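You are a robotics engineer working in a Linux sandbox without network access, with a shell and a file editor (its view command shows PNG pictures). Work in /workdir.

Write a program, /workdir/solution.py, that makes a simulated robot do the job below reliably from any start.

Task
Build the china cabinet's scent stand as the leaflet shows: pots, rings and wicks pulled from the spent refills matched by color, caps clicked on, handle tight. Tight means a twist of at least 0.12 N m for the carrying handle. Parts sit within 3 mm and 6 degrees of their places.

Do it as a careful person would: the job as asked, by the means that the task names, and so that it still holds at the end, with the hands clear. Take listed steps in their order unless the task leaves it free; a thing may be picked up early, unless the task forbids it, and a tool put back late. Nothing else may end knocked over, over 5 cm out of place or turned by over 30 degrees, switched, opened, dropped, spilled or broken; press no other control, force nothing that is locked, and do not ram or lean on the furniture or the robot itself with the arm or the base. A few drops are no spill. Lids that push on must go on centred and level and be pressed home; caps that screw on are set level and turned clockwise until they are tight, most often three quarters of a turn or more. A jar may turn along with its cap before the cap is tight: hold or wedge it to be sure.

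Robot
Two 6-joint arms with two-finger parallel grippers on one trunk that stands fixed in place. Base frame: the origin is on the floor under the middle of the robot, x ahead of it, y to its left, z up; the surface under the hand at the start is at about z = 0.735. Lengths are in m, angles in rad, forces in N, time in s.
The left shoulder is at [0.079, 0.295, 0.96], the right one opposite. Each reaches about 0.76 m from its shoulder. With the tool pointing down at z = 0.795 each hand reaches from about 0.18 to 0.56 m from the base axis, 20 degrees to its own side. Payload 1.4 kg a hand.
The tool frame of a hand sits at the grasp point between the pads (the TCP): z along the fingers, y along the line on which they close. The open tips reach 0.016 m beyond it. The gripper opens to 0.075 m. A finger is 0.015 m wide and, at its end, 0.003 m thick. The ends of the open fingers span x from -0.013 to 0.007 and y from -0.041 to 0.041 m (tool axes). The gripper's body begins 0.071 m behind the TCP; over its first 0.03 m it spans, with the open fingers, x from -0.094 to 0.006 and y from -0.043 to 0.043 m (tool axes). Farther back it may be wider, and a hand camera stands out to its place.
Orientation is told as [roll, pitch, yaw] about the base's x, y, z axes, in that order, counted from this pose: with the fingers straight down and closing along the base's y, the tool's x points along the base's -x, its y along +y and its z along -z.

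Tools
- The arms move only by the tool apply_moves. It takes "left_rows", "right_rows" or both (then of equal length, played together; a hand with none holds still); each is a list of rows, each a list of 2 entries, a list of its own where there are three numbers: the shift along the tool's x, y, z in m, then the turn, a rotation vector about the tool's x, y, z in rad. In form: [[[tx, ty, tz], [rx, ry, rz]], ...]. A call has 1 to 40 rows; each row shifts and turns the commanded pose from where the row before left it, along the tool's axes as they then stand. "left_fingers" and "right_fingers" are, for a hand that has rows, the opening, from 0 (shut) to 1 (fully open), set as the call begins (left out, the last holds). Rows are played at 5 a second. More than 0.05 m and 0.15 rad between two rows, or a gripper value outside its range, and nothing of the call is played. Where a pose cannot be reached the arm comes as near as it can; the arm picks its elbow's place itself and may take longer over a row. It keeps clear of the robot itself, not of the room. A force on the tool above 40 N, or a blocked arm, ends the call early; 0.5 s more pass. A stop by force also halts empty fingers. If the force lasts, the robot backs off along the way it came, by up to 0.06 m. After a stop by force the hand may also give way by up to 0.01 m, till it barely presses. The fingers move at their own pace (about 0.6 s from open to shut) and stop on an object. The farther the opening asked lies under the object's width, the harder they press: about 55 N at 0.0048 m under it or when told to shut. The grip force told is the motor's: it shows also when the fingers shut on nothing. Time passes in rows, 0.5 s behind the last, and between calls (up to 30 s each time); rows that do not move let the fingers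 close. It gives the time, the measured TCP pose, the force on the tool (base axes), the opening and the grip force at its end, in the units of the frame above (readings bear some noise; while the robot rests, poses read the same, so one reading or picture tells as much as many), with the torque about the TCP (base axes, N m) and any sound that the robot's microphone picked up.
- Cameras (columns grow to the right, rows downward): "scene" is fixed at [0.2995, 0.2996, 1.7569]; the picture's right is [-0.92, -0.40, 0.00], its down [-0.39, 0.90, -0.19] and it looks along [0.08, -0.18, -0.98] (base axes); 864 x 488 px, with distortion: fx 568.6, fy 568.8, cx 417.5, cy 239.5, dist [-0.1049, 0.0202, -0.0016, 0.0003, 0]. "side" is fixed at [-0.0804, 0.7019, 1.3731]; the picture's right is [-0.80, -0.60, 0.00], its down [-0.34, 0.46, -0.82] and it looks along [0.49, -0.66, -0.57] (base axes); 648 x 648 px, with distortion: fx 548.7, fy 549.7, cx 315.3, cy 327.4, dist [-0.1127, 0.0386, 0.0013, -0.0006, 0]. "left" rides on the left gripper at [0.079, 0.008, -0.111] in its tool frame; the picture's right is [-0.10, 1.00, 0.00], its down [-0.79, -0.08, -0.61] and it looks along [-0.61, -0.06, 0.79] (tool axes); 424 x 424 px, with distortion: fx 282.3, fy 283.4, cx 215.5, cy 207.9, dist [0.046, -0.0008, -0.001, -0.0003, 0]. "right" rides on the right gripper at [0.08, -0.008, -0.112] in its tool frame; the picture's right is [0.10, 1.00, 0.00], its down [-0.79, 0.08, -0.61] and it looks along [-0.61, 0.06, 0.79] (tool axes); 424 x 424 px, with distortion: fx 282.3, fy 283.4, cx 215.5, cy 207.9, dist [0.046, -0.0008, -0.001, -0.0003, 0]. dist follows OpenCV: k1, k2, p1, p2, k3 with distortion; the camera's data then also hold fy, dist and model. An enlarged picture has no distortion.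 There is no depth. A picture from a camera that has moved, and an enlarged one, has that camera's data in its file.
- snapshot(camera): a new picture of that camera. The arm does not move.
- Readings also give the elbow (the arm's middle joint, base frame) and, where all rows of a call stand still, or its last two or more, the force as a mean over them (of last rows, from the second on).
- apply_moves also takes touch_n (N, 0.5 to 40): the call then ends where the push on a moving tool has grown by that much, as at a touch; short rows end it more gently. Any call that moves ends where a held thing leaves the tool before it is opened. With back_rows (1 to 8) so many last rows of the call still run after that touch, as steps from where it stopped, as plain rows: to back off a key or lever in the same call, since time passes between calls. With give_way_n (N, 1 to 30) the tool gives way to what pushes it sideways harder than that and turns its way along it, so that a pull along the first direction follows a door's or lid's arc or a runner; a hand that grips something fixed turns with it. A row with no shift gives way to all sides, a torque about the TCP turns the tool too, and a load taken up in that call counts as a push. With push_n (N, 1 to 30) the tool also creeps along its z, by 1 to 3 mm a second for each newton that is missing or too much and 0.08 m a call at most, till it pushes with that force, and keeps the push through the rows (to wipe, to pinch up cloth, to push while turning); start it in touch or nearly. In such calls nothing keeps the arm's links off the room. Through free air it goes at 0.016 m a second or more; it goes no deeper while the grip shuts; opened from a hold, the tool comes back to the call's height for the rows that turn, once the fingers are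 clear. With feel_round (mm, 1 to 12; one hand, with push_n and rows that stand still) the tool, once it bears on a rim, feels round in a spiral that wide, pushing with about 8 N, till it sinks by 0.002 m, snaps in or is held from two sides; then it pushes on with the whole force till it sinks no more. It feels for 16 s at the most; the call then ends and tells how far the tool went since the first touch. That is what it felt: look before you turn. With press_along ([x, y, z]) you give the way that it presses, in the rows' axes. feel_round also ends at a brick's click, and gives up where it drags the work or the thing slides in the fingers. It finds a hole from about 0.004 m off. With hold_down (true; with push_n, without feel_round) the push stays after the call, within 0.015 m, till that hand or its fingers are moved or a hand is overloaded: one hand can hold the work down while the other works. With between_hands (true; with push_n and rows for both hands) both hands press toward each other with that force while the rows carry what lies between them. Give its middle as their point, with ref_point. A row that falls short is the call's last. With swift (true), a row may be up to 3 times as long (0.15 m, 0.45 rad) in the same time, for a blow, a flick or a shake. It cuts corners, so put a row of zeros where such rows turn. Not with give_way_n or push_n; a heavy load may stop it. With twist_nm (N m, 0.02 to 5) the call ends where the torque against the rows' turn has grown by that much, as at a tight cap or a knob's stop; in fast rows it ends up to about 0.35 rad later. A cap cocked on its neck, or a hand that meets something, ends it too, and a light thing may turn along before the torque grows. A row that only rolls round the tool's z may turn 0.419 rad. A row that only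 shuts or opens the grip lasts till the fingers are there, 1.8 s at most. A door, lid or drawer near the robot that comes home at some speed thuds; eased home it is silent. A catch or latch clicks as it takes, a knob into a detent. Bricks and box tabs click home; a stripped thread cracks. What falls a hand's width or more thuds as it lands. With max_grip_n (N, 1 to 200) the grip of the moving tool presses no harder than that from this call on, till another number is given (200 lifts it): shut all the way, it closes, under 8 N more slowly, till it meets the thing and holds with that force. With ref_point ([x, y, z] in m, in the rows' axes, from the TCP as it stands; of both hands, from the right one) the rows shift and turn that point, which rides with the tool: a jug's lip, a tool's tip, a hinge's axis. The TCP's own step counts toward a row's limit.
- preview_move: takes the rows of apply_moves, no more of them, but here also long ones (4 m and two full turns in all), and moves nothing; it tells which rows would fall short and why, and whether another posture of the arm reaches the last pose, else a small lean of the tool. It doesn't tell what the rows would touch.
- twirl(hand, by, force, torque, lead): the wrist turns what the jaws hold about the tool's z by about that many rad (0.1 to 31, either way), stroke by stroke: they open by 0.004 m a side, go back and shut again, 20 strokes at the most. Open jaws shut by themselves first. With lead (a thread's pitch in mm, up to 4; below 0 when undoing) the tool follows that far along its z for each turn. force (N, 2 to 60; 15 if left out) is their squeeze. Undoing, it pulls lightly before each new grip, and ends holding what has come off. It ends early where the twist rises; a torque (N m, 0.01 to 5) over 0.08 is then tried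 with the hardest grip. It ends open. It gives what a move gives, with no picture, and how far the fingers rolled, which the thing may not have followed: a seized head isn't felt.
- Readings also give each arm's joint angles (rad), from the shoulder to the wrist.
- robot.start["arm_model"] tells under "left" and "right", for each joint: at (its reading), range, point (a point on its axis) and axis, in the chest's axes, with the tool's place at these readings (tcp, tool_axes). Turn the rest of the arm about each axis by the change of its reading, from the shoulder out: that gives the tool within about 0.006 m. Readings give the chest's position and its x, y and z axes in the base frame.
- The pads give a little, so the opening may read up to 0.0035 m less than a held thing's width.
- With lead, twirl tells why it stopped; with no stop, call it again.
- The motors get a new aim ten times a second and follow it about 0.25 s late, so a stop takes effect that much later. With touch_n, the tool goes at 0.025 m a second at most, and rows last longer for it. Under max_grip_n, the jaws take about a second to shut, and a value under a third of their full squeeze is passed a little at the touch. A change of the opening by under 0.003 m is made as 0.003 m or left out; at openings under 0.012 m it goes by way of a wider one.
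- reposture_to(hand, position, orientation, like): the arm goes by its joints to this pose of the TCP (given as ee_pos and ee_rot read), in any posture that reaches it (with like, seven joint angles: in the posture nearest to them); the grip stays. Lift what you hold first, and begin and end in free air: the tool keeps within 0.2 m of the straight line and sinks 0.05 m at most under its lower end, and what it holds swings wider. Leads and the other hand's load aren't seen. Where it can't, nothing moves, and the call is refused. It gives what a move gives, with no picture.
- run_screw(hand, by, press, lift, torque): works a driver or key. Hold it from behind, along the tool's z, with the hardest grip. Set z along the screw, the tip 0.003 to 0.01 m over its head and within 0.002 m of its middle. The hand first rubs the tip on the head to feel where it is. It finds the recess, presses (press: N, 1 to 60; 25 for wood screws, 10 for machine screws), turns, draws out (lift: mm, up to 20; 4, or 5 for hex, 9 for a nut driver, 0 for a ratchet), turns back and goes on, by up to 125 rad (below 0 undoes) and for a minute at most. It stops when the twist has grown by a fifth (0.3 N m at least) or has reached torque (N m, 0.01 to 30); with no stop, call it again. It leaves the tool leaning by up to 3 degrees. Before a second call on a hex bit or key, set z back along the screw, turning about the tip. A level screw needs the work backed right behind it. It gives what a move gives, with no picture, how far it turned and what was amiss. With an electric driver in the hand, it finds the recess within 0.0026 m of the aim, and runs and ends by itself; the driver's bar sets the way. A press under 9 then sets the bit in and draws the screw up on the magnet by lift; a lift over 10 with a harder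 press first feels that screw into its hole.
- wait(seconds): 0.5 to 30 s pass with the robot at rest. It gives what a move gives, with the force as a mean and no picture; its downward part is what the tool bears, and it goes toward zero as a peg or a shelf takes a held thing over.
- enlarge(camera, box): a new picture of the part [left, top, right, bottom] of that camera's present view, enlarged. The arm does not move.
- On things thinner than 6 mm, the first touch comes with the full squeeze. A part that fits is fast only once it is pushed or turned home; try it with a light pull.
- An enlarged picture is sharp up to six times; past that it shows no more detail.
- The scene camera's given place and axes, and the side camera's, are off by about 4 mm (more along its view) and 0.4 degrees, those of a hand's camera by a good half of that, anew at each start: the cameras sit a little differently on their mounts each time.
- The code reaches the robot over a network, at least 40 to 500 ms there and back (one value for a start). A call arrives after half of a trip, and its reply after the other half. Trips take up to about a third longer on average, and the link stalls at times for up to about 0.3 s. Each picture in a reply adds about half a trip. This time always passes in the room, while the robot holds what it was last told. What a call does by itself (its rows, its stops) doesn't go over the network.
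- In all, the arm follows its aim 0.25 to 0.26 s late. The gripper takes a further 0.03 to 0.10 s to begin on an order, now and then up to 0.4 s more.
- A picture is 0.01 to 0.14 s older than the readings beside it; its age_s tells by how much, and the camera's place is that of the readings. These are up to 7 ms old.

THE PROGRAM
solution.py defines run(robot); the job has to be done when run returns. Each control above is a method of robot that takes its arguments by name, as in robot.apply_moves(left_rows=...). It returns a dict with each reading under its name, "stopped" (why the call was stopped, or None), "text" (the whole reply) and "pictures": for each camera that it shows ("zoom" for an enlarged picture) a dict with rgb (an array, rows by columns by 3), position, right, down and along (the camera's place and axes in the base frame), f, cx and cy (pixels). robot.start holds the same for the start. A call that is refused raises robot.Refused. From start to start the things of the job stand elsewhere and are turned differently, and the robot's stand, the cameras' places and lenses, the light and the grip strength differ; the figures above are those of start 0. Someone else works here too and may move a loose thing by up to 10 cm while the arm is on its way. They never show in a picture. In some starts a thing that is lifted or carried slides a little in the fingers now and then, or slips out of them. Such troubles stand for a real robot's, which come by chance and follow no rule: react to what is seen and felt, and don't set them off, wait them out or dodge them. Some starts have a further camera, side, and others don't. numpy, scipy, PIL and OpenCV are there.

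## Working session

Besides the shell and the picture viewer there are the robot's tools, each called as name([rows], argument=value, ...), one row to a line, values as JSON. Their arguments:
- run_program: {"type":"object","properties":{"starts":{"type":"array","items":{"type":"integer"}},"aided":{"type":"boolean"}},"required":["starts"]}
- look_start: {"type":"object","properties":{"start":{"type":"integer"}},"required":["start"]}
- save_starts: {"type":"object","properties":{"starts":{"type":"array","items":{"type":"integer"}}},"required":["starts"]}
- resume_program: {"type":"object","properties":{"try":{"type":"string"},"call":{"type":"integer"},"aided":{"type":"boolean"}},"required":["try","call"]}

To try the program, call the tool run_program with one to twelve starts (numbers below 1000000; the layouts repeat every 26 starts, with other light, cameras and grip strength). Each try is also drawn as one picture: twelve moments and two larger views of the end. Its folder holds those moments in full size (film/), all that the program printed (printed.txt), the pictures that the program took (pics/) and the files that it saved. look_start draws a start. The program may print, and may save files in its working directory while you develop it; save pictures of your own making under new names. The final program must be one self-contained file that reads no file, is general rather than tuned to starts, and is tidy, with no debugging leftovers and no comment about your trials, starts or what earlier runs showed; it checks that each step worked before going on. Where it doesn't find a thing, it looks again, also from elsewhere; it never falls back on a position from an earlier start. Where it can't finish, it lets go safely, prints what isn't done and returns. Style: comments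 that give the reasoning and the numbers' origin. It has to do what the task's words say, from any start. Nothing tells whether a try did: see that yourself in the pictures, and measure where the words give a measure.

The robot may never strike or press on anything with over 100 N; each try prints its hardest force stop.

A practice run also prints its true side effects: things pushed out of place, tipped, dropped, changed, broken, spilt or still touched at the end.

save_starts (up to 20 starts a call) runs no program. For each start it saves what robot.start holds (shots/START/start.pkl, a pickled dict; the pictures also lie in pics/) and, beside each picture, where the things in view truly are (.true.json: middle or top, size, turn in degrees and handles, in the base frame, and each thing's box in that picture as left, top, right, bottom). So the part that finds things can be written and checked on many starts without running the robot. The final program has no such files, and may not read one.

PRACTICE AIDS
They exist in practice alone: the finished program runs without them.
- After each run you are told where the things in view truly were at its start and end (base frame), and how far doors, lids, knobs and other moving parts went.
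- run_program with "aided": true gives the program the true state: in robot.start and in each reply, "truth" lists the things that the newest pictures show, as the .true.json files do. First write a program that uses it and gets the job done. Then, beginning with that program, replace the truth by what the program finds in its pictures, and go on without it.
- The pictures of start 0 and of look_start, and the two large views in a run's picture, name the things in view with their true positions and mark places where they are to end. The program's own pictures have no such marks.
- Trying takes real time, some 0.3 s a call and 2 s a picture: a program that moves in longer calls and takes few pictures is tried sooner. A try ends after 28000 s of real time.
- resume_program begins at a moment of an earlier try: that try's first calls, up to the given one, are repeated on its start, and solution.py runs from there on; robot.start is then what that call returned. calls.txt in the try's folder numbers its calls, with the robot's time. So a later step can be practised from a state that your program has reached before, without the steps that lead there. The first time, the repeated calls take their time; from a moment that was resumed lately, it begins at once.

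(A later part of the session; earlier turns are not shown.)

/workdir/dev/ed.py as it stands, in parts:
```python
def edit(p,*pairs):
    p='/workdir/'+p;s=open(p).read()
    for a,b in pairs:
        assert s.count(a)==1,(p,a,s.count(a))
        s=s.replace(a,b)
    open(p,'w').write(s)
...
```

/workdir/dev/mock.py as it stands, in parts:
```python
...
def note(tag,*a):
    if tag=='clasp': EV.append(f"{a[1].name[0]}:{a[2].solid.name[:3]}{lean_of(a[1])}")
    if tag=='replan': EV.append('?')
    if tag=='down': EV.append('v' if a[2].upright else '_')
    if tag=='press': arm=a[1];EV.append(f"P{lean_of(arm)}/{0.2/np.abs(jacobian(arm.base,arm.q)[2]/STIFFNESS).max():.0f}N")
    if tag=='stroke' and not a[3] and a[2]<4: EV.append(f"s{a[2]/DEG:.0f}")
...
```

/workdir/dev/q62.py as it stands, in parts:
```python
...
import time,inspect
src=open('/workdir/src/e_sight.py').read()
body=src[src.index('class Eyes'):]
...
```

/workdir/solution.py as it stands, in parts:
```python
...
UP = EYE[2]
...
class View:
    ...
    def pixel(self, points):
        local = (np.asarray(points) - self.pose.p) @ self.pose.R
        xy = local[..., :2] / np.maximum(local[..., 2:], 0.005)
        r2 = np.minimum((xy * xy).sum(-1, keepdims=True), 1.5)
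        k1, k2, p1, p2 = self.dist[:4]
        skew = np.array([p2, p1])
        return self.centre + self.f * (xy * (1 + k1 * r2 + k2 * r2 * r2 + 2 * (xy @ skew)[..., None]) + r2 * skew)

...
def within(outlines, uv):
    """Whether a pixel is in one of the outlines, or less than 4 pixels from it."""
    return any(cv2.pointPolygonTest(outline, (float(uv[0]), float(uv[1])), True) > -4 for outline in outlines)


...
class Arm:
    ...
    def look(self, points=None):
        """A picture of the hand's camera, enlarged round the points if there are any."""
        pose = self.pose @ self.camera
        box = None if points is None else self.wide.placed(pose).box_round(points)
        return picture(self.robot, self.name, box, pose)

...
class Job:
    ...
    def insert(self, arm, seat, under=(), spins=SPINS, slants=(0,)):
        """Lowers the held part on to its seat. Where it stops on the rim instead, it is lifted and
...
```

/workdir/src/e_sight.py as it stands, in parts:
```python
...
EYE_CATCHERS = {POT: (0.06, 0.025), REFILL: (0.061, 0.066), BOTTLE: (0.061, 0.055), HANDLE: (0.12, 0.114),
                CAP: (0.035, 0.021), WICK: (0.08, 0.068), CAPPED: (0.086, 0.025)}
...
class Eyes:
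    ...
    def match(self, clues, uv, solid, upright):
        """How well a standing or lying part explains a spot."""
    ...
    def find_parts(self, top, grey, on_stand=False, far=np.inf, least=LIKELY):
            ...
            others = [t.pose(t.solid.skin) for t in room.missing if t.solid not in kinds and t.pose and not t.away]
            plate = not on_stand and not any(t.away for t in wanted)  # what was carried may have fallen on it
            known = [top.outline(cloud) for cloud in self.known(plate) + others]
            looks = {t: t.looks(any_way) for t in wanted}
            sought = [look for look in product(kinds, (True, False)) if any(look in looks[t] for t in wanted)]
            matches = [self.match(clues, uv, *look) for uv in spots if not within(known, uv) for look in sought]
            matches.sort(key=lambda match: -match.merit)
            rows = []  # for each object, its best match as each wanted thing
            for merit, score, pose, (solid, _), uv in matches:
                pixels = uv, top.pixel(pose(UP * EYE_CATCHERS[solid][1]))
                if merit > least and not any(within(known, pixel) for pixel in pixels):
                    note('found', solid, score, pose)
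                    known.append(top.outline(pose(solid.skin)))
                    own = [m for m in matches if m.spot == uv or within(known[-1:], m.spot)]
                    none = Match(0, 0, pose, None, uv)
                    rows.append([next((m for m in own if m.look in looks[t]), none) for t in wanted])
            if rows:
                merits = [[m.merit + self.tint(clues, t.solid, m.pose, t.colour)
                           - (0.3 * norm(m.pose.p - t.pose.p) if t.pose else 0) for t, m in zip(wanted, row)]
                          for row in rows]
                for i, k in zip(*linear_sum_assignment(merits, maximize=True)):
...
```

```bash
cd /workdir; python3 - <<'E'
import sys;sys.path.insert(0,'dev')
from ed import edit
edit('src/e_sight.py',
('''            for merit, score, pose, (solid, _), uv in matches:
                pixels = uv, top.pixel(pose(UP * EYE_CATCHERS[solid][1]))
                if merit > least and not any(within(known, pixel) for pixel in pixels):
                    note('found', solid, score, pose)
''','''            for match in matches:
                solid, pose, uv = match.look[0], match.pose, match.spot
                pixels = uv, top.pixel(pose(UP * EYE_CATCHERS[solid][1]))
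                if match.merit > least and not any(within(known, pixel) for pixel in pixels):
                    note('found', solid, match.score, pose)
'''))
E
python3 dev/tidy.py; sed -n 441,690p solution.py; cat tmp/mock0.txt | cut -c1-600
```

```text
unused: {'run': 2423}
local unused stand_marks {'eye'}
local unused mat_edges {'eye'}
local unused leaflet_edges {'eye'}
local unused finger_edges {'eye'}
2442 lines; over 120: 0 max 120
    def search(self, marks, poses, shifts):
        """The best match among all these poses at all these shifts, as (score, pose)."""
        scores = np.array([self.rate(marks, pose, shifts) for pose in poses])
        i, k = np.unravel_index(scores.argmax(), scores.shape)
        return scores[i, k], poses[i] + shifts[k]


# --------------------------------------------------------------------- models
# Sizes were measured from enlarged pictures of the parts. Heights are in the base frame.

TABLE_Z, MAT_Z, PLATE_Z = 0.735, 0.743, 0.759
PLATE_HALF, RING_OUT, RING_TOP = 0.0745, 0.043, 0.0072
MAT_HALF = np.array([0.16, 0.40])
TABLE_EDGE = -0.20  # the near one, from the middle of the mat
# The leaflet: origin mid-way along its lower edge, leaning back along x.
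LEAFLET_HALF, LEAFLET_RISE = 0.2125, np.array([0.140, 0, 0.268])
LEAFLET_SKIN = np.array([share * LEAFLET_RISE + [0, y, 0] for share in np.linspace(0, 1, 31) ** 1.3
                         for y in np.linspace(-LEAFLET_HALF, LEAFLET_HALF, 43)])
RING_CORNERS = {"red": (-1, 1), "yellow": (1, 1), "green": (-1, -1), "purple": (1, -1)}


def stand_edges(eye):
    """Rings (outer wall, chamfer, inner wall) and the plate's far edges; origin on the plate.
    Each circle shows only where the eye's slope toward it lies between `low` and `high`."""
    out, e = [], spokes(40)
    for colour, corner in RING_CORNERS.items():
        for radius, z, sign, low, high in ((0.0245, RING_TOP, -1, -99, -0.05), (0.0245, 0, -1, 0.05, 99),
                                           (0.0198, 0, 1, -99, -0.05), (0.0214, RING_TOP, 1, 1.0, 99),
                                           (0.0198, 0.0053, 1, 0.05, 0.7)):
            points = np.r_[corner, 0] * RING_OUT + radius * e + z * UP
            facing = ((eye - points) * e).sum(1) / max(eye[2] - z, 0.005)
            out.append(edge_rows(points, cross(UP, e), e, sign * HUES[colour])[(facing > low) & (facing < high)])
    for e in spokes(4):
        if eye @ e < PLATE_HALF:
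            along = cross(UP, e)
            out.append(edge_rows(PLATE_HALF * e + np.linspace(-0.068, 0.068, 30)[:, None] * along, along, e, -BRIGHTER))
    return np.vstack(out)


def stand_marks(eye):
    return [(1, TINT[colour], np.r_[corner, 0] * RING_OUT + 0.0225 * spokes(8) + RING_TOP * UP)
            for colour, corner in RING_CORNERS.items()]


def border(*corners, spacing=0.012):
    """Straight edges from corner to corner."""
    corners = np.array(corners, float)
    return np.vstack([edge_rows(np.linspace(a, b, int(norm(b - a) / spacing) + 2)[1:-1], unit(b - a),
                                cross(b - a, UP), ANY) for a, b in zip(corners, corners[1:])])


def mat_edges(eye):
    corners = (1, 1), (-1, 1), (-1, -1), (1, -1), (1, 1)
    return border(*(np.r_[MAT_HALF * corner, 0] for corner in corners), spacing=0.025)


def mat_marks(eye):
    return [(1, None, mat_edges(eye))]


def leaflet_edges(eye):
    """Its lower half; the top is often out of the picture."""
    end = LEAFLET_HALF * EYE[1]
    return border(end + LEAFLET_RISE / 2, end, -end, LEAFLET_RISE / 2 - end)


def leaflet_marks(eye):
    """A white sheet with drawings on it, and none in front of its lower edge."""
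    face = np.array([share * LEAFLET_RISE + [0, y, 0] for share in (0.12, 0.22, 0.32) for y in span(0.18, 0.03)])
    front = lattice([-0.012, -0.03], span(0.2, 0.03), [0])
    return [(6, None, leaflet_edges(eye)), (1, WHITE, face), (3, BUSY, face), (-1, WHITE, front), (-2, BUSY, front)]


def finger_edges(eye):
    """Outline of the fully open fingers as the hand's camera sees it (tool frame, mm)."""
    inner = np.array([(-8.9, 37.6, 12), (-14.6, 37.3, 4), (-20.4, 37.3, -4), (-26.2, 37.45, -12)]) * MM
    outer = np.array([(6, 40.55, 12), (6, 41.6, 6), (6, 42.65, 0), (6, 47.3, -18), (6, 49.85, -24),
                      (6, 52.35, -30), (6, 54.9, -36), (6, 57.4, -42)]) * MM
    tip = np.array([(5.5, y, 15.4) for y in (38.3, 38.5, 38.7)]) * MM
    out = []
    for side in (-1, 1):
        for points, across in ((inner, -side * EYE[1]), (outer, side * EYE[1]), (tip, UP)):
            points = points * [1, side, 1]
            out.append(edge_rows(points, unit(np.gradient(points, axis=0)), across, BRIGHTER))
    return np.vstack(out)


SLOT_PITCH = 30 * DEG
OWN_SKIN = -0.25 * MM, 1.5 * MM  # margin and gap with which a surface does not hide the points on it
RIBS, HOOPS = "ribs", "hoops"  # zones with edges along the axis, and round it


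class Solid:
    """A turned part, in mm: its profile as (radius, height) from its foot up; its visible circles
    as (radius, height, direction of the surface's normal in degrees above level); and what it
    looks like, as zones of (weight, map, from height, to height), with a fifth figure for a halo
    that far beside it. `flanks` are zones that show only from the side; `slots` are edges in its wall."""

    def __init__(self, name, profile, circles=(), zones=(), slots=np.zeros((0, 12)), flanks=()):
        self.name, self.slots, self.flanks = name, slots, flanks
        self.r, self.z = np.array(profile, float).T * MM
        self.circles = [(r * MM, z * MM, a * DEG) for r, z, a in circles]
        self.zones, self.height, self.radius = zones, self.z[-1], self.r.max()
        # Points on its skin, about 5 mm apart, and their normals.
        knots = np.c_[np.r_[0, self.r, 0], np.r_[0, self.z, self.height]]
        length = np.r_[0, np.cumsum(norm(np.diff(knots, axis=0)))]
        skin, normals = [], []
        for at in (np.arange(int(length[-1] / 0.0045)) + 0.5) * length[-1] / int(length[-1] / 0.0045):
            i = np.searchsorted(length, at) - 1
            dr, dz = unit(knots[i + 1] - knots[i])
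            r, z = knots[i] + (at - length[i]) * np.array([dr, dz])
            e = spokes(int(r * 1200) + 3)
            skin.append(r * e + z * UP)
            normals.append(dz * e - dr * UP)
        self.skin, self.normals = np.vstack(skin), np.vstack(normals)

    def distance(self, points):
        z = points[:, 2]
        beside = np.maximum(norm(points[:, :2]) - np.interp(z, self.z, self.r), 0)
        return np.hypot(beside, z - np.clip(z, 0, self.height))

    def holds(self, points, margin=0.0):
        z = points[..., 2]
        return ((norm(points[..., :2]) < np.interp(z, self.z, self.r) + margin)
                & (z > self.z[0] - margin) & (z < self.height + margin))

    def hides(self, eye, points, margin=0.0, gap=0.0):
        """Which points the part hides from the eye (all in its own frame)."""
        ray = eye - points
        length, middle = norm(ray), UP * (self.z[0] + self.height) / 2
        nearest = ((middle - points) * ray).sum(1) / length
        size = np.hypot(self.radius, self.height - middle[2]) + margin
        ahead = np.clip(nearest[:, None] + size * np.linspace(-1, 1, 48), gap, length[:, None])
        return self.holds(points[:, None] + unit(ray)[:, None] * ahead[..., None], margin).any(1)

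    def shows(self, eye, points):
        """Which points on its own skin the eye sees."""
        return ~self.hides(eye, points, *OWN_SKIN)

    def outline(self, eye, spacing=2 * MM):
        """The two grazing lines of each conical stretch."""
        out, far, toward = [], max(norm(eye[:2]), 1e-6), np.arctan2(eye[1], eye[0])
        for r0, z0, r1, z1 in zip(self.r, self.z, self.r[1:], self.z[1:]):
            length = np.hypot(r1 - r0, z1 - z0)
            slope = (r1 - r0) / max(z1 - z0, 1e-6)
            cosine = (r0 + slope * (eye[2] - z0)) / far
            if abs(cosine) < 1 and length > 0.6 * spacing:
                n = int(round(length / spacing))
                share = (np.arange(n)[:, None] + 0.5) / n
                for e in (heading(toward + np.arccos(cosine)), heading(toward - np.arccos(cosine))):
                    a, b = r0 * e + z0 * UP, r1 * e + z1 * UP
                    out.append(edge_rows(a + share * (b - a), unit(b - a), e - slope * UP, ANY))
        return out

    def edges(self, eye):
        out = self.outline(eye)
        for r, z, tilt in self.circles:
            e = spokes(max(12, int(r * 2500)))
            points = r * e + z * UP
            facing = (unit(eye - points) * (e * np.cos(tilt) + UP * np.sin(tilt))).sum(1) > 0.1
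            out.append(edge_rows(points, cross(UP, e), e, ANY)[facing])
        edges = np.vstack(out + [np.zeros((0, 12))])
        return edges[self.shows(eye, edges[:, :3])]

    def close_edges(self, eye):
        """From close by there are also the slots, and the outline where it runs round the axis."""
        e, out = spokes(48), []
        slopes = unit(np.c_[np.diff(self.z), -np.diff(self.r)])
        for r, z, below, above in zip(self.r[1:], self.z[1:], slopes, slopes[1:]):
            sight = eye - r * e - z * UP
            sight = np.c_[(sight * e).sum(1), sight[:, 2]]
            if below[1] < above[1] < 0.9:
                out.append(edge_rows(r * e + z * UP, cross(UP, e), e, ANY)[(sight @ below) * (sight @ above) < 0])
        edges = np.vstack(out + [np.zeros((0, 12))])
        facing = (unit(eye - self.slots[:, :3]) * cross(self.slots[:, 3:6], self.slots[:, 6:9])).sum(1) > 0.12
        return np.vstack([self.edges(eye), edges[self.shows(eye, edges[:, :3])], self.slots[facing]])

    def coloured(self, eye):
        """What shows of the zone that has the part's hue, be it only a sliver."""
        heights = [zone[2:] for zone in self.zones if zone[1] == TINTED] + [(0, 0)]
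        skin = self.skin[(self.skin[:, 2] > heights[0][0] * MM) & (self.skin[:, 2] < heights[0][1] * MM)]
        return skin[self.shows(eye, skin)]

    def marks(self, eye):
        facing = (unit(eye - self.skin) * self.normals).sum(1) > 0.3
        facing[facing] = self.shows(eye, self.skin[facing])
        around = unit(cross(UP, self.skin))
        groups, sideways = [(3, None, self.edges(eye))], abs(unit(eye)[2]) < 0.7
        for weight, layer, low, high, *beside in (*self.zones, *self.flanks * int(sideways)):
            zone = (self.skin[:, 2] >= low * MM) & (self.skin[:, 2] <= high * MM)
            if beside:
                halo = (self.skin + beside[0] * MM * self.normals)[zone][::3]
                groups.append((weight, layer, halo[~self.hides(eye, 2 * halo - eye, 0.7 * beside[0] * MM)]))
                continue
            zone &= facing
            points, rising = self.skin[zone], cross(self.normals[zone], around[zone])
            if layer in (RIBS, HOOPS):
                lines = (rising, around[zone]) if layer == RIBS else (around[zone], rising)
                layer, points = None, edge_rows(points, *lines, ANY)
            groups.append((weight, layer, points))
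        return groups

    def close_marks(self, eye):
        """From close by, against any background, only edges and hue can be trusted."""
        return [(3, None, self.close_edges(eye))] + [group for group in self.marks(eye) if group[1] == TINTED]


def cap_slots():
    """Three staggered rows of 12, each half as wide as their pitch; (radius, height) of both ends in mm."""
    out, rows = [], [((15.75, 10.65), (15.75, 17.55)), ((15.75, 19.6), (15.55, 26.5)), ((15.3, 28.55), (13.45, 34.5))]
    for row, (low, high) in enumerate(rows):
        for first in (np.arange(12) + row / 2) * SLOT_PITCH:
            corners = np.array([r * heading(first + share * SLOT_PITCH) + z * UP
                                for (r, z), share in ((low, 0), (low, 0.5), (high, 0.5), (high, 0))]) * MM
            normal = unit(cross(corners[1] - corners[0], corners[3] - corners[0]))
            for a, b in zip(corners, np.roll(corners, -1, 0)):
                out.append(edge_rows(a + np.outer((0.3, 0.7), b - a), unit(b - a), cross(normal, unit(b - a)), ANY))
    return np.vstack(out)


POT = Solid("pot", [(19, 0), (19, 8), (20.2, 12), (21.3, 17), (21.6, 27), (21.4, 36), (20.5, 42.2), (17.1, 51.3),
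             (12.45, 51.31), (12.45, 60.3)],
            [(19, 0, 0), (19, 8.1, 0), (20.5, 42.2, 0), (17.1, 51.3, 60), (12.45, 51.3, 40), (12.45, 60.3, 90),
             (7.5, 60.3, 90)], [(1, TINTED, 9, 41), (2, WHITE, 43, 61), (-1, BUSY, 43, 52)])
FLASK = [(18.5, 0), (20.7, 3), (20.7, 30), (19.3, 36), (16, 41), (12, 45), (9.6, 49), (9.6, 61)]
FLASK_ZONES = [(1, GLASS, 0, 45), (-1, WHITE, 0, 45), (1, WHITE, 60.9, 61.1)]
BOTTLE = Solid("empty refill", FLASK, [(9.6, 61, 90), (3.7, 61, 90)], FLASK_ZONES)
REFILL = Solid("refill", FLASK + [(3.5, 61.01), (3.5, 85)], [(9.6, 61, 90), (3.5, 85, 90)],
               FLASK_ZONES + [(2, TINTED, 63, 86)])
WICK = Solid("wick", [(3.5, 0), (3.5, 80)], [(3.5, 80, 90), (3.5, 0, 0)], [(2, TINTED, 57, 81), (1, WHITE, 0, 53)])
STUD = Solid("stud", [(11.5, 0), (11.5, 2), (2.5, 2.01), (2.5, 15)])
# The chrome parts mirror the room: they are bright and busy, and the ground beside them is calm.
CAP = Solid("cap", [(16.4, 0), (16.4, 2), (15.7, 4), (15.6, 24), (15.2, 28.5), (13.4, 34.5), (10.1, 38.5), (6, 41.2),
                    (1, 42)], [(16.4, 0, 0), (13.85, 0, -90)],
            [(3, BUSY, 0, 42), (1.5, WHITE, 0, 42), (2, RIBS, 11, 35), (-1, HOOPS, 3, 9), (1, HOOPS, 36, 41),
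             (-2, BUSY, 0, 42, 8), (2, DARK, 0, 42, 5)], cap_slots())
# A pot that is knocked out of its ring keeps its cap, which sits on its shoulder.
CAP_ON_POT = 0.0513
CAPPED = Solid("capped pot", np.c_[np.r_[POT.r[:8], CAP.r], np.r_[POT.z[:8], CAP.z + CAP_ON_POT + 1e-5]] / MM,
               [(19, 0, 0), (19, 8.1, 0), (20.5, 42.2, 0), (17.1, 51.3, 60)],
               [(2, TINTED, 9, 41), (1, WHITE, 43, 51), (2, BUSY, 55, 94)])
HANDLE = Solid("handle", [(11, 0), (11, 2.5), (8.5, 8), (7, 13), (5.5, 25), (4.2, 45), (5, 60), (5.9, 86), (4, 92.5),
                          (6.5, 98), (13, 104), (14.3, 108), (14.3, 120), (12, 125), (6.5, 129), (1, 130)],
               [(11, 0, 0)], [(3, BUSY, 112, 130), (4, WHITE, 112, 130), (1, RIBS, 118, 128), (-2, BUSY, 0, 130, 8),
                              (-2, DARK, 100, 130, 5)],
               # Standing, its stem mirrors the mat and all but vanishes; lying, it mirrors the ceiling.
               flanks=[(4, WHITE, 0, 50), (2, WHITE, 50, 90), (3, RIBS, 10, 90)])


# ------------------------------------------------------------------ clearances
```

```bash
cd /workdir; sleep 100; cat tmp/mock0.txt | cut -c1-400; pgrep -fa mock.py; rm -rf src_v8; cp -r src src_v8; cp solution.py dev/final_c.py; grep -nE "note\(|snap\(|start [0-9]|trial|earlier run" solution.py | head
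```

```text
0 sim 872 calls 425 cpu 22 l:pot20 l:pot20 l:pot20 l:pot20 l:ref20 r:ref60 l:emp50 v l:ref20 r:ref60 l:emp50 v l:ref20 r:ref60 l:emp50 v r:ref20 l:ref60 r:emp50 v l:cap38 v l:cap10 P6/40N r:cap10 _ l:cap50 v l:cap10 P6/37N l:cap10 _ l:cap50 v l:cap10 P7/51N l:cap24 _ l:cap44 v l:cap10 P7/45N l:han20 s144
3 sim 902 calls 439 cpu 29 l:pot20 l:pot20 r:pot20 l:pot20 l:ref20 r:ref60 l:emp50 v r:ref20 l:ref60 r:emp50 v l:ref20 r:ref60 l:emp50 v r:ref20 l:ref60 r:emp50 v l:cap10 _ l:cap38 v l:cap10 P6/38N r:cap17 _ l:cap50 v l:cap20 P14/35N l:cap17 _ l:cap38 v l:cap10 P7/46N r:cap24 _ l:cap50 v l:cap10 P6/40N l:han27 s138
12 sim 908 calls 432 cpu 27 l:pot20 r:pot20 r:pot20 l:pot20 l:ref20 r:ref75 l:emp35 v r:ref20 l:ref75 r:emp35 v l:ref20 r:ref75 l:emp35 v r:ref20 l:ref75 r:emp35 v l:cap10 _ l:cap50 v l:cap10 P6/39N r:cap50 v r:cap10 P6/39N l:cap10 _ l:cap38 v l:cap10 P7/47N r:cap32 _ r:cap38 v r:cap10 P7/47N l:han27 s138
```

run_program(starts=[296,297,298,299,300,301,302,303,304,305,306,307])

```text
start 296: the program ran to its end; ended at 1436 s after 801 calls; force stops 0; side effects: none; picture: runs/059_start296/film.png
truly, at the start (base frame, m): yellow scent pot middle [0.312, 0.01, 0.773], turned 127.0 degrees; yellow wick middle [0.365, 0.382, 0.788], turned -99.0 degrees; purple scent pot middle [0.318, 0.276, 0.773], turned 119.0 degrees; purple wick middle [0.365, -0.088, 0.788], turned -93.0 degrees; red scent pot middle [0.464, 0.019, 0.773], turned -58.0 degrees; red wick middle [0.44, 0.477, 0.788], turned -87.0 degrees; green scent pot middle [0.464, 0.272, 0.773], turned 92.0 degrees; green wick middle [0.44, -0.183, 0.788], turned -81.0 degrees; pierced cap middle [0.578, 0.287, 0.759], turned -94.0 degrees; pierced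 cap middle [0.645, 0.065, 0.751], turned 18.0 degrees; pierced cap middle [0.643, 0.362, 0.751], turned 7.0 degrees; pierced cap middle [0.504, -0.068, 0.759], turned 28.0 degrees; carrying handle middle [0.565, 0.147, 0.808], turned 0.0 degrees; marble scent stand middle [0.43, 0.147, 0.758], turned -90.0 degrees; lilac refill bottle middle [0.365, -0.088, 0.773], turned -93.0 degrees; grey baize board middle [0.45, 0.147, 0.745], turned -90.0 degrees
truly, at the end (base frame, m): yellow scent pot middle [0.473, 0.19, 0.789], turned 163.0 degrees; yellow wick middle [0.473, 0.191, 0.807], turned -124.0 degrees; purple scent pot middle [0.474, 0.104, 0.789], turned 47.0 degrees; purple wick middle [0.473, 0.104, 0.807], turned -66.0 degrees; red scent pot middle [0.387, 0.191, 0.789], turned -34.0 degrees; red wick middle [0.387, 0.19, 0.807], turned -124.0 degrees; green scent pot middle [0.387, 0.104, 0.789], turned 56.0 degrees; green wick middle [0.387, 0.104, 0.807], turned -54.0 degrees; pierced cap middle [0.474, 0.104, 0.832], turned -168.0 degrees; pierced cap middle [0.387, 0.104, 0.832], turned -138.0 degrees; pierced cap middle [0.387, 0.191, 0.832], turned -18.0 degrees; pierced cap middle [0.473, 0.19, 0.832], turned -114.0 degrees; carrying handle middle [0.43, 0.147, 0.827], turned 30.0 degrees; lemon refill bottle middle [0.365, 0.38, 0.773], turned -99.0 degrees; cherry refill bottle middle [0.44, 0.477, 0.773], turned -87.0 degrees; pine refill bottle middle [0.443, -0.181, 0.773], turned -82.0 degrees
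The scent stand is built.

start 297: the program ran to its end; ended at 1425 s after 736 calls; force stops 0; side effects: none; picture: runs/059_start297/film.png
truly, at the start (base frame, m): yellow scent pot middle [0.319, -0.052, 0.773], turned 56.0 degrees; yellow wick middle [0.365, 0.332, 0.788], turned -99.0 degrees; purple scent pot middle [0.363, 0.24, 0.773], turned 77.0 degrees; purple wick middle [0.365, -0.138, 0.788], turned -93.0 degrees; red scent pot middle [0.443, -0.023, 0.773], turned -30.0 degrees; red wick middle [0.44, 0.427, 0.788], turned -87.0 degrees; green scent pot middle [0.462, 0.282, 0.773], turned 43.0 degrees; green wick middle [0.44, -0.233, 0.788], turned -81.0 degrees; pierced cap middle [0.606, 0.265, 0.759], turned 45.0 degrees; pierced cap middle [0.607, -0.052, 0.759], turned 38.0 degrees; pierced cap middle [0.601, 0.35, 0.759], turned 99.0 degrees; pierced cap middle [0.588, -0.11, 0.759], turned 159.0 degrees; carrying handle middle [0.565, 0.097, 0.808], turned 0.0 degrees; lemon refill bottle middle [0.365, 0.332, 0.773], turned -99.0 degrees; cherry refill bottle middle [0.44, 0.427, 0.773], turned -87.0 degrees; pine refill bottle middle [0.44, -0.233, 0.773], turned -81.0 degrees
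truly, at the end (base frame, m): yellow scent pot middle [0.474, 0.141, 0.789], turned 92.0 degrees; yellow wick middle [0.474, 0.141, 0.807], turned -136.0 degrees; purple scent pot middle [0.473, 0.054, 0.789], turned 53.0 degrees; purple wick middle [0.473, 0.055, 0.807], turned -75.0 degrees; red scent pot middle [0.388, 0.14, 0.789], turned -19.0 degrees; red wick middle [0.388, 0.14, 0.807], turned -137.0 degrees; green scent pot middle [0.388, 0.054, 0.789], turned 7.0 degrees; green wick middle [0.388, 0.055, 0.807], turned -56.0 degrees; pierced cap middle [0.473, 0.054, 0.832], turned 72.0 degrees; pierced cap middle [0.388, 0.054, 0.832], turned 72.0 degrees; pierced cap middle [0.474, 0.141, 0.832], turned 54.0 degrees; pierced cap middle [0.388, 0.14, 0.832], turned 24.0 degrees; carrying handle middle [0.43, 0.097, 0.827], turned 36.0 degrees; lemon refill bottle middle [0.365, 0.332, 0.773], turned -99.0 degrees; cherry refill bottle middle [0.441, 0.426, 0.773], turned -86.0 degrees; pine refill bottle middle [0.443, -0.23, 0.773], turned -82.0 degrees
Setback: the cap is not where it was.
The scent stand is built.

start 298: the program ran to its end; ended at 1421 s after 785 calls; force stops 0; side effects: none; picture: runs/059_start298/film.png
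truly, at the start (base frame, m): yellow scent pot middle [0.251, -0.098, 0.773], turned 152.0 degrees; yellow wick middle [0.315, 0.232, 0.788], turned -99.0 degrees; purple scent pot middle [0.303, 0.117, 0.773], turned -8.0 degrees; purple wick middle [0.315, -0.238, 0.788], turned -93.0 degrees; red scent pot middle [0.42, -0.146, 0.773], turned 129.0 degrees; red wick middle [0.39, 0.327, 0.788], turned -87.0 degrees; green scent pot middle [0.403, 0.137, 0.773], turned 51.0 degrees; green wick middle [0.39, -0.333, 0.788], turned -81.0 degrees; pierced cap middle [0.538, 0.138, 0.759], turned -2.0 degrees; pierced cap middle [0.593, -0.079, 0.751], turned 12.0 degrees; pierced cap middle [0.465, 0.162, 0.759], turned -99.0 degrees; pierced cap middle [0.515, -0.239, 0.759], turned 138.0 degrees; carrying handle middle [0.515, -0.003, 0.808], turned 0.0 degrees; lilac refill bottle middle [0.315, -0.238, 0.773], turned -93.0 degrees; pine refill bottle middle [0.39, -0.333, 0.773], turned -81.0 degrees; lemon refill bottle middle [0.315, 0.232, 0.773], turned -99.0 degrees
truly, at the end (base frame, m): yellow scent pot middle [0.424, 0.039, 0.789], turned 175.0 degrees; yellow wick middle [0.423, 0.039, 0.807], turned -121.0 degrees; purple scent pot middle [0.424, -0.047, 0.789], turned -32.0 degrees; purple wick middle [0.424, -0.046, 0.807], turned -70.0 degrees; red scent pot middle [0.338, 0.039, 0.789], turned 153.0 degrees; red wick middle [0.338, 0.038, 0.807], turned -150.0 degrees; green scent pot middle [0.337, -0.047, 0.789], turned 27.0 degrees; green wick middle [0.338, -0.047, 0.807], turned -23.0 degrees; pierced cap middle [0.338, 0.039, 0.832], turned 150.0 degrees; pierced cap middle [0.337, -0.047, 0.832], turned 108.0 degrees; pierced cap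 middle [0.424, 0.039, 0.832], turned 168.0 degrees; pierced cap middle [0.424, -0.047, 0.832], turned -96.0 degrees; carrying handle middle [0.38, -0.003, 0.827], turned 31.0 degrees; cherry refill bottle middle [0.391, 0.326, 0.773], turned -89.0 degrees; lemon refill bottle middle [0.314, 0.233, 0.773], turned -98.0 degrees; pine refill bottle middle [0.394, -0.335, 0.773], turned -80.0 degrees
The scent stand is built.

start 299: the program ran to its end; ended at 1737 s after 936 calls; force stops 0; side effects: none; picture: runs/059_start299/film.png
truly, at the start (base frame, m): yellow scent pot middle [0.424, -0.086, 0.773], turned -57.0 degrees; yellow wick middle [0.465, 0.282, 0.788], turned -99.0 degrees; purple scent pot middle [0.494, 0.173, 0.773], turned 171.0 degrees; purple wick middle [0.465, -0.188, 0.788], turned -93.0 degrees; red scent pot middle [0.533, -0.108, 0.773], turned -36.0 degrees; red wick middle [0.54, 0.377, 0.788], turned -87.0 degrees; green scent pot middle [0.561, 0.198, 0.773], turned -177.0 degrees; green wick middle [0.54, -0.283, 0.788], turned -81.0 degrees; pierced cap middle [0.645, 0.177, 0.764], turned 0.0 degrees; pierced cap middle [0.608, -0.085, 0.759], turned -8.0 degrees; pierced cap middle [0.598, 0.268, 0.759], turned -177.0 degrees; pierced cap middle [0.62, -0.226, 0.759], turned 164.0 degrees; carrying handle middle [0.665, 0.047, 0.808], turned 0.0 degrees; lilac refill bottle middle [0.465, -0.188, 0.773], turned -93.0 degrees; lemon refill bottle middle [0.465, 0.282, 0.773], turned -99.0 degrees; pine refill bottle middle [0.54, -0.283, 0.773], turned -81.0 degrees
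truly, at the end (base frame, m): yellow scent pot middle [0.574, 0.09, 0.789], turned -34.0 degrees; yellow wick middle [0.573, 0.09, 0.807], turned -139.0 degrees; purple scent pot middle [0.574, 0.004, 0.789], turned 146.0 degrees; purple wick middle [0.575, 0.005, 0.807], turned -60.0 degrees; red scent pot middle [0.488, 0.09, 0.789], turned -24.0 degrees; red wick middle [0.489, 0.09, 0.807], turned -127.0 degrees; green scent pot middle [0.488, 0.005, 0.789], turned 158.0 degrees; green wick middle [0.487, 0.004, 0.807], turned -37.0 degrees; pierced cap middle [0.574, 0.09, 0.832], turned -42.0 degrees; pierced cap middle [0.488, 0.005, 0.832], turned -139.0 degrees; pierced cap middle [0.574, 0.004, 0.832], turned 113.0 degrees; pierced cap middle [0.488, 0.09, 0.832], turned -120.0 degrees; carrying handle middle [0.53, 0.047, 0.827], turned 6.0 degrees; lemon refill bottle middle [0.47, 0.282, 0.773], turned -102.0 degrees; cherry refill bottle middle [0.538, 0.377, 0.773], turned -90.0 degrees
Setback: the stand is not to be seen.
Setback: the stand is not to be seen.
Setback: the stand is not to be seen.
Setback: the stand is not to be seen.
Setback: the stand is not to be seen.
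Setback: the stand is not to be seen.
Setback: the stand is not to be seen.
Setback: the stand is not to be seen.
Setback: the stand is not to be seen.
Setback: the stand is not to be seen.
Setback: the stand is not to be seen.
Setback: the stand is not to be seen.
Setback: the stand is not to be seen.
Setback: the stand is not to be seen.
Setback: the stand is not to be seen.
Setback: the stand is not to be seen.
Setback: the stand is not to be seen.
Setback: the stand is not to be seen.
Setback: the stand is not to be seen.
Setback: the stand is not to be seen.
Setback: the stand is not to be seen.
Setback: the stand is not to be seen.
The scent stand is built.

start 300: the program ran to its end; ended at 1314 s after 803 calls; force stops 0; side effects: none; picture: runs/059_start300/film.png
truly, at the start (base frame, m): yellow scent pot middle [0.37, -0.026, 0.773], turned 139.0 degrees; yellow wick middle [0.365, 0.332, 0.788], turned -99.0 degrees; purple scent pot middle [0.306, 0.221, 0.773], turned 152.0 degrees; purple wick middle [0.365, -0.138, 0.788], turned -93.0 degrees; red scent pot middle [0.493, -0.016, 0.773], turned 8.0 degrees; red wick middle [0.44, 0.427, 0.788], turned -87.0 degrees; green scent pot middle [0.476, 0.256, 0.773], turned 48.0 degrees; green wick middle [0.44, -0.233, 0.788], turned -81.0 degrees; pierced cap middle [0.602, 0.213, 0.759], turned -96.0 degrees; pierced cap middle [0.573, -0.011, 0.759], turned -146.0 degrees; pierced cap middle [0.522, 0.335, 0.759], turned -148.0 degrees; pierced cap middle [0.604, -0.093, 0.759], turned 116.0 degrees; carrying handle middle [0.565, 0.097, 0.808], turned 0.0 degrees; lilac refill bottle middle [0.365, -0.138, 0.773], turned -93.0 degrees; lemon refill bottle middle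 [0.365, 0.332, 0.773], turned -99.0 degrees; pine refill bottle middle [0.44, -0.233, 0.773], turned -81.0 degrees
truly, at the end (base frame, m): yellow scent pot middle [0.475, 0.14, 0.789], turned 164.0 degrees; yellow wick middle [0.476, 0.141, 0.807], turned -136.0 degrees; purple scent pot middle [0.474, 0.054, 0.789], turned 104.0 degrees; purple wick middle [0.474, 0.053, 0.807], turned -68.0 degrees; red scent pot middle [0.389, 0.142, 0.789], turned 19.0 degrees; red wick middle [0.389, 0.142, 0.807], turned -138.0 degrees; green scent pot middle [0.388, 0.055, 0.789], turned 11.0 degrees; green wick middle [0.388, 0.054, 0.807], turned -49.0 degrees; pierced cap middle [0.474, 0.054, 0.832], turned -25.0 degrees; pierced cap middle [0.388, 0.055, 0.832], turned 11.0 degrees; pierced cap middle [0.475, 0.14, 0.832], turned 162.0 degrees; pierced cap middle [0.389, 0.142, 0.832], turned -25.0 degrees; carrying handle middle [0.431, 0.097, 0.827], turned 34.0 degrees; lemon refill bottle middle [0.364, 0.332, 0.773], turned -100.0 degrees; cherry refill bottle middle [0.443, 0.428, 0.773], turned -83.0 degrees; pine refill bottle middle [0.444, -0.232, 0.773], turned -82.0 degrees
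The scent stand is built.

start 301: the program ran to its end; ended at 1788 s after 874 calls; force stops 0; side effects: none; picture: runs/059_start301/film.png
truly, at the start (base frame, m): yellow scent pot middle [0.365, 0.003, 0.773], turned 174.0 degrees; yellow wick middle [0.415, 0.282, 0.788], turned -99.0 degrees; purple scent pot middle [0.364, 0.189, 0.773], turned -45.0 degrees; purple wick middle [0.415, -0.188, 0.788], turned -93.0 degrees; red scent pot middle [0.477, -0.086, 0.773], turned 52.0 degrees; red wick middle [0.49, 0.377, 0.788], turned -87.0 degrees; green scent pot middle [0.517, 0.178, 0.773], turned 46.0 degrees; green wick middle [0.49, -0.283, 0.788], turned -81.0 degrees; pierced cap middle [0.626, 0.199, 0.759], turned 63.0 degrees; pierced cap middle [0.637, -0.081, 0.759], turned 19.0 degrees; pierced cap middle [0.641, 0.258, 0.759], turned 97.0 degrees; pierced cap middle [0.559, -0.236, 0.759], turned -142.0 degrees; carrying handle middle [0.615, 0.047, 0.808], turned 0.0 degrees; lilac refill bottle middle [0.415, -0.188, 0.773], turned -93.0 degrees; lemon refill bottle middle [0.415, 0.282, 0.773], turned -99.0 degrees; cherry refill bottle middle [0.49, 0.377, 0.773], turned -87.0 degrees
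truly, at the end (base frame, m): yellow scent pot middle [0.528, 0.09, 0.789], turned -176.0 degrees; yellow wick middle [0.529, 0.089, 0.807], turned -154.0 degrees; purple scent pot middle [0.525, 0.005, 0.789], turned -71.0 degrees; purple wick middle [0.525, 0.004, 0.807], turned -80.0 degrees; red scent pot middle [0.443, 0.094, 0.789], turned 74.0 degrees; red wick middle [0.442, 0.093, 0.807], turned -132.0 degrees; green scent pot middle [0.439, 0.008, 0.789], turned 20.0 degrees; green wick middle [0.439, 0.007, 0.807], turned -42.0 degrees; pierced cap middle [0.525, 0.005, 0.832], turned 111.0 degrees; pierced cap middle [0.439, 0.008, 0.832], turned -123.0 degrees; pierced cap middle [0.443, 0.094, 0.832], turned 147.0 degrees; pierced cap middle [0.528, 0.09, 0.832], turned -86.0 degrees; carrying handle middle [0.483, 0.049, 0.827], turned 29.0 degrees; lemon refill bottle middle [0.417, 0.281, 0.773], turned -102.0 degrees; cherry refill bottle middle [0.494, 0.375, 0.773], turned -90.0 degrees; lilac refill bottle middle [0.417, -0.188, 0.773], turned -96.0 degrees
Setback: the cap is not where it was.
The scent stand is built.

start 302: the program ran to its end; ended at 1564 s after 857 calls; force stops 0; side effects: none; picture: runs/059_start302/film.png
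truly, at the start (base frame, m): yellow scent pot middle [0.304, 0.061, 0.773], turned 162.0 degrees; yellow wick middle [0.365, 0.382, 0.788], turned -99.0 degrees; purple scent pot middle [0.368, 0.323, 0.773], turned 87.0 degrees; purple wick middle [0.365, -0.088, 0.788], turned -93.0 degrees; red scent pot middle [0.456, -0.011, 0.773], turned -81.0 degrees; red wick middle [0.44, 0.477, 0.788], turned -87.0 degrees; green scent pot middle [0.441, 0.28, 0.773], turned -157.0 degrees; green wick middle [0.44, -0.183, 0.788], turned -81.0 degrees; pierced cap middle [0.586, 0.3, 0.759], turned -91.0 degrees; pierced cap middle [0.59, 0.084, 0.759], turned -152.0 degrees; pierced cap middle [0.514, 0.363, 0.759], turned -175.0 degrees; pierced cap middle [0.496, -0.073, 0.759], turned 125.0 degrees; carrying handle middle [0.565, 0.147, 0.808], turned 0.0 degrees; lilac refill bottle middle [0.365, -0.088, 0.773], turned -93.0 degrees; lemon refill bottle middle [0.365, 0.382, 0.773], turned -99.0 degrees; marble scent stand middle [0.43, 0.147, 0.758], turned -90.0 degrees
truly, at the end (base frame, m): yellow scent pot middle [0.474, 0.19, 0.789], turned -161.0 degrees; yellow wick middle [0.475, 0.19, 0.807], turned -125.0 degrees; purple scent pot middle [0.473, 0.104, 0.789], turned 111.0 degrees; purple wick middle [0.473, 0.104, 0.807], turned -75.0 degrees; red scent pot middle [0.387, 0.19, 0.789], turned -69.0 degrees; red wick middle [0.386, 0.19, 0.807], turned -136.0 degrees; green scent pot middle [0.388, 0.105, 0.789], turned 169.0 degrees; green wick middle [0.387, 0.104, 0.807], turned -69.0 degrees; pierced cap middle [0.387, 0.19, 0.832], turned 162.0 degrees; pierced cap middle [0.388, 0.105, 0.832], turned 156.0 degrees; pierced cap middle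 [0.474, 0.19, 0.832], turned 108.0 degrees; pierced cap middle [0.473, 0.104, 0.832], turned 66.0 degrees; carrying handle middle [0.43, 0.147, 0.827], turned 30.0 degrees; lemon refill bottle middle [0.365, 0.382, 0.773], turned -98.0 degrees; cherry refill bottle middle [0.441, 0.477, 0.773], turned -88.0 degrees; pine refill bottle middle [0.441, -0.183, 0.773], turned -83.0 degrees
Setback: the cap is not where it was.
Setback: the cap is not where it was.
Setback: the cap is not where it was.
Setback: the cap is not where it was.
Setback: the cap is not where it was.
The scent stand is built.

start 303: the program ran to its end; ended at 1297 s after 786 calls; force stops 0; side effects: none; picture: runs/059_start303/film.png
truly, at the start (base frame, m): yellow scent pot middle [0.331, -0.076, 0.773], turned -173.0 degrees; yellow wick middle [0.365, 0.332, 0.788], turned -99.0 degrees; purple scent pot middle [0.32, 0.229, 0.773], turned 127.0 degrees; purple wick middle [0.365, -0.138, 0.788], turned -93.0 degrees; red scent pot middle [0.435, -0.048, 0.773], turned -90.0 degrees; red wick middle [0.44, 0.427, 0.788], turned -87.0 degrees; green scent pot middle [0.435, 0.242, 0.773], turned -90.0 degrees; green wick middle [0.44, -0.233, 0.788], turned -81.0 degrees; pierced cap middle [0.491, 0.28, 0.759], turned -157.0 degrees; pierced cap middle [0.492, -0.053, 0.759], turned -146.0 degrees; pierced cap middle [0.559, 0.314, 0.759], turned 13.0 degrees; pierced cap middle [0.504, -0.163, 0.759], turned -147.0 degrees; carrying handle middle [0.565, 0.097, 0.808], turned 0.0 degrees; lilac refill bottle middle [0.365, -0.138, 0.773], turned -93.0 degrees; lemon refill bottle middle [0.365, 0.332, 0.773], turned -99.0 degrees; pine refill bottle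 middle [0.44, -0.233, 0.773], turned -81.0 degrees
truly, at the end (base frame, m): yellow scent pot middle [0.474, 0.14, 0.789], turned -137.0 degrees; yellow wick middle [0.474, 0.14, 0.807], turned -135.0 degrees; purple scent pot middle [0.472, 0.054, 0.789], turned 103.0 degrees; purple wick middle [0.472, 0.054, 0.807], turned -58.0 degrees; red scent pot middle [0.386, 0.14, 0.789], turned -78.0 degrees; red wick middle [0.386, 0.14, 0.807], turned -136.0 degrees; green scent pot middle [0.387, 0.054, 0.789], turned -114.0 degrees; green wick middle [0.386, 0.055, 0.807], turned -46.0 degrees; pierced cap middle [0.474, 0.14, 0.832], turned 89.0 degrees; pierced cap middle [0.386, 0.14, 0.832], turned 66.0 degrees; pierced cap middle [0.387, 0.054, 0.832], turned -72.0 degrees; pierced cap middle [0.472, 0.054, 0.832], turned 156.0 degrees; carrying handle middle [0.43, 0.097, 0.827], turned 36.0 degrees; lemon refill bottle middle [0.366, 0.332, 0.773], turned -98.0 degrees; cherry refill bottle middle [0.443, 0.427, 0.773], turned -88.0 degrees; pine refill bottle middle [0.441, -0.23, 0.773], turned -82.0 degrees
The scent stand is built.

start 304: the program ran to its end; ended at 1462 s after 811 calls; force stops 0; side effects: none; picture: runs/059_start304/film.png
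truly, at the start (base frame, m): yellow scent pot middle [0.327, -0.125, 0.773], turned -134.0 degrees; yellow wick middle [0.365, 0.232, 0.788], turned -99.0 degrees; purple scent pot middle [0.35, 0.142, 0.773], turned -90.0 degrees; purple wick middle [0.365, -0.238, 0.788], turned -93.0 degrees; red scent pot middle [0.483, -0.146, 0.773], turned -124.0 degrees; red wick middle [0.44, 0.327, 0.788], turned -87.0 degrees; green scent pot middle [0.471, 0.14, 0.773], turned 9.0 degrees; green wick middle [0.44, -0.333, 0.788], turned -81.0 degrees; pierced cap middle [0.533, 0.142, 0.759], turned 157.0 degrees; pierced cap middle [0.658, 0.007, 0.751], turned -120.0 degrees; pierced cap middle [0.694, 0.155, 0.751], turned 168.0 degrees; pierced cap middle [0.571, -0.213, 0.759], turned 85.0 degrees; carrying handle middle [0.565, -0.003, 0.808], turned 0.0 degrees; lemon refill bottle middle [0.365, 0.232, 0.773], turned -99.0 degrees; lilac refill bottle middle [0.365, -0.238, 0.773], turned -93.0 degrees; marble scent stand middle [0.43, -0.003, 0.758], turned -90.0 degrees
truly, at the end (base frame, m): yellow scent pot middle [0.473, 0.033, 0.789], turned -115.0 degrees; yellow wick middle [0.473, 0.033, 0.807], turned -123.0 degrees; purple scent pot middle [0.467, -0.052, 0.789], turned -119.0 degrees; purple wick middle [0.466, -0.053, 0.807], turned -88.0 degrees; red scent pot middle [0.387, 0.039, 0.789], turned -103.0 degrees; red wick middle [0.387, 0.039, 0.807], turned -126.0 degrees; green scent pot middle [0.381, -0.047, 0.789], turned -20.0 degrees; green wick middle [0.38, -0.047, 0.807], turned -42.0 degrees; pierced cap middle [0.473, 0.033, 0.832], turned 145.0 degrees; pierced cap middle [0.381, -0.047, 0.832], turned -166.0 degrees; pierced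 cap middle [0.387, 0.039, 0.832], turned -22.0 degrees; pierced cap middle [0.467, -0.052, 0.832], turned -40.0 degrees; carrying handle middle [0.426, -0.007, 0.827], turned 26.0 degrees; lilac refill bottle middle [0.367, -0.237, 0.773], turned -96.0 degrees; lemon refill bottle middle [0.365, 0.232, 0.773], turned -98.0 degrees; pine refill bottle middle [0.442, -0.333, 0.773], turned -80.0 degrees
The scent stand is built.

start 305: the program ran to its end; ended at 1612 s after 789 calls; force stops 0; side effects: none; picture: runs/059_start305/film.png
truly, at the start (base frame, m): yellow scent pot middle [0.366, -0.032, 0.773], turned -173.0 degrees; yellow wick middle [0.415, 0.332, 0.788], turned -99.0 degrees; purple scent pot middle [0.367, 0.255, 0.773], turned -48.0 degrees; purple wick middle [0.415, -0.138, 0.788], turned -93.0 degrees; red scent pot middle [0.471, -0.063, 0.773], turned 5.0 degrees; red wick middle [0.49, 0.427, 0.788], turned -87.0 degrees; green scent pot middle [0.546, 0.217, 0.773], turned 106.0 degrees; green wick middle [0.49, -0.233, 0.788], turned -81.0 degrees; pierced cap middle [0.725, 0.188, 0.751], turned 116.0 degrees; pierced cap middle [0.614, -0.068, 0.759], turned -145.0 degrees; pierced cap middle [0.567, 0.283, 0.759], turned 158.0 degrees; pierced cap middle [0.629, -0.171, 0.759], turned -41.0 degrees; carrying handle middle [0.615, 0.097, 0.808], turned 0.0 degrees; lilac refill bottle middle [0.415, -0.138, 0.773], turned -93.0 degrees; pine refill bottle middle [0.49, -0.233, 0.773], turned -81.0 degrees; lemon refill bottle middle [0.415, 0.332, 0.773], turned -99.0 degrees
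truly, at the end (base frame, m): yellow scent pot middle [0.525, 0.14, 0.789], turned -152.0 degrees; yellow wick middle [0.525, 0.141, 0.807], turned -128.0 degrees; purple scent pot middle [0.524, 0.053, 0.789], turned -61.0 degrees; purple wick middle [0.524, 0.053, 0.807], turned -68.0 degrees; red scent pot middle [0.438, 0.14, 0.789], turned 27.0 degrees; red wick middle [0.437, 0.141, 0.807], turned -120.0 degrees; green scent pot middle [0.438, 0.055, 0.789], turned 82.0 degrees; green wick middle [0.437, 0.055, 0.807], turned -40.0 degrees; pierced cap middle [0.438, 0.055, 0.832], turned 114.0 degrees; pierced cap middle [0.438, 0.14, 0.832], turned -150.0 degrees; pierced cap middle [0.525, 0.14, 0.832], turned 54.0 degrees; pierced cap middle [0.524, 0.053, 0.832], turned -108.0 degrees; carrying handle middle [0.481, 0.097, 0.827], turned 36.0 degrees; lemon refill bottle middle [0.416, 0.331, 0.773], turned -99.0 degrees; cherry refill bottle middle [0.489, 0.428, 0.773], turned -93.0 degrees; pine refill bottle middle [0.487, -0.233, 0.773], turned -72.0 degrees
The scent stand is built.

start 306: the program ran to its end; ended at 1652 s after 777 calls; force stops 0; side effects: none; picture: runs/059_start306/film.png
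truly, at the start (base frame, m): yellow scent pot middle [0.348, -0.092, 0.773], turned -108.0 degrees; yellow wick middle [0.415, 0.282, 0.788], turned -99.0 degrees; purple scent pot middle [0.4, 0.192, 0.773], turned -90.0 degrees; purple wick middle [0.415, -0.188, 0.788], turned -93.0 degrees; red scent pot middle [0.468, -0.113, 0.773], turned -87.0 degrees; red wick middle [0.49, 0.377, 0.788], turned -87.0 degrees; green scent pot middle [0.478, 0.239, 0.773], turned 2.0 degrees; green wick middle [0.49, -0.283, 0.788], turned -81.0 degrees; pierced cap middle [0.589, 0.202, 0.759], turned -32.0 degrees; pierced cap middle [0.638, -0.043, 0.759], turned -139.0 degrees; pierced cap middle [0.608, 0.28, 0.759], turned 153.0 degrees; pierced cap middle [0.641, -0.175, 0.759], turned -152.0 degrees; carrying handle middle [0.615, 0.047, 0.808], turned 0.0 degrees; lemon refill bottle middle [0.415, 0.282, 0.773], turned -99.0 degrees; lilac refill bottle middle [0.415, -0.188, 0.773], turned -93.0 degrees; marble scent stand middle [0.48, 0.047, 0.758], turned -90.0 degrees
truly, at the end (base frame, m): yellow scent pot middle [0.523, 0.09, 0.789], turned -83.0 degrees; yellow wick middle [0.522, 0.089, 0.807], turned -147.0 degrees; purple scent pot middle [0.523, 0.003, 0.789], turned -113.0 degrees; purple wick middle [0.522, 0.004, 0.807], turned -50.0 degrees; red scent pot middle [0.436, 0.09, 0.789], turned -63.0 degrees; red wick middle [0.437, 0.09, 0.807], turned -127.0 degrees; green scent pot middle [0.437, 0.003, 0.789], turned -22.0 degrees; green wick middle [0.438, 0.002, 0.807], turned -34.0 degrees; pierced cap middle [0.523, 0.09, 0.832], turned 168.0 degrees; pierced cap middle [0.437, 0.003, 0.832], turned 132.0 degrees; pierced cap middle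 [0.523, 0.003, 0.832], turned 31.0 degrees; pierced cap middle [0.436, 0.09, 0.832], turned -84.0 degrees; carrying handle middle [0.48, 0.047, 0.827], turned 25.0 degrees; lemon refill bottle middle [0.416, 0.282, 0.773], turned -102.0 degrees; cherry refill bottle middle [0.493, 0.377, 0.773], turned -91.0 degrees; pine refill bottle middle [0.492, -0.284, 0.773], turned -71.0 degrees
The scent stand is built.

start 307: the program ran to its end; ended at 1302 s after 753 calls; force stops 0; side effects: none; picture: runs/059_start307/film.png
truly, at the start (base frame, m): yellow scent pot middle [0.294, -0.018, 0.773], turned 68.0 degrees; yellow wick middle [0.365, 0.332, 0.788], turned -99.0 degrees; purple scent pot middle [0.3, 0.265, 0.773], turned -134.0 degrees; purple wick middle [0.365, -0.138, 0.788], turned -93.0 degrees; red scent pot middle [0.47, -0.068, 0.773], turned -61.0 degrees; red wick middle [0.44, 0.427, 0.788], turned -87.0 degrees; green scent pot middle [0.408, 0.237, 0.773], turned -141.0 degrees; green wick middle [0.44, -0.233, 0.788], turned -81.0 degrees; pierced cap middle [0.495, 0.262, 0.759], turned -8.0 degrees; pierced cap middle [0.571, -0.003, 0.759], turned -12.0 degrees; pierced cap middle [0.578, 0.332, 0.759], turned 163.0 degrees; pierced cap middle [0.531, -0.172, 0.759], turned 135.0 degrees; carrying handle middle [0.565, 0.097, 0.808], turned 0.0 degrees; lilac refill bottle middle [0.365, -0.138, 0.773], turned -93.0 degrees; pine refill bottle middle [0.44, -0.233, 0.773], turned -81.0 degrees; marble scent stand middle [0.43, 0.097, 0.758], turned -90.0 degrees
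truly, at the end (base frame, m): yellow scent pot middle [0.473, 0.139, 0.789], turned 104.0 degrees; yellow wick middle [0.473, 0.14, 0.807], turned -125.0 degrees; purple scent pot middle [0.473, 0.053, 0.789], turned -99.0 degrees; purple wick middle [0.472, 0.052, 0.807], turned -62.0 degrees; red scent pot middle [0.388, 0.14, 0.789], turned -37.0 degrees; red wick middle [0.387, 0.14, 0.807], turned -133.0 degrees; green scent pot middle [0.387, 0.054, 0.789], turned -166.0 degrees; green wick middle [0.388, 0.054, 0.807], turned -48.0 degrees; pierced cap middle [0.473, 0.139, 0.832], turned -175.0 degrees; pierced cap middle [0.387, 0.054, 0.832], turned 180.0 degrees; pierced cap middle [0.388, 0.14, 0.832], turned 66.0 degrees; pierced cap middle [0.473, 0.053, 0.832], turned 54.0 degrees; carrying handle middle [0.43, 0.096, 0.827], turned 36.0 degrees; lemon refill bottle middle [0.365, 0.331, 0.773], turned -101.0 degrees; cherry refill bottle middle [0.439, 0.426, 0.773], turned -87.0 degrees; pine refill bottle middle [0.442, -0.231, 0.773], turned -81.0 degrees
Setback: the cap is not where it was.
The scent stand is built.
```

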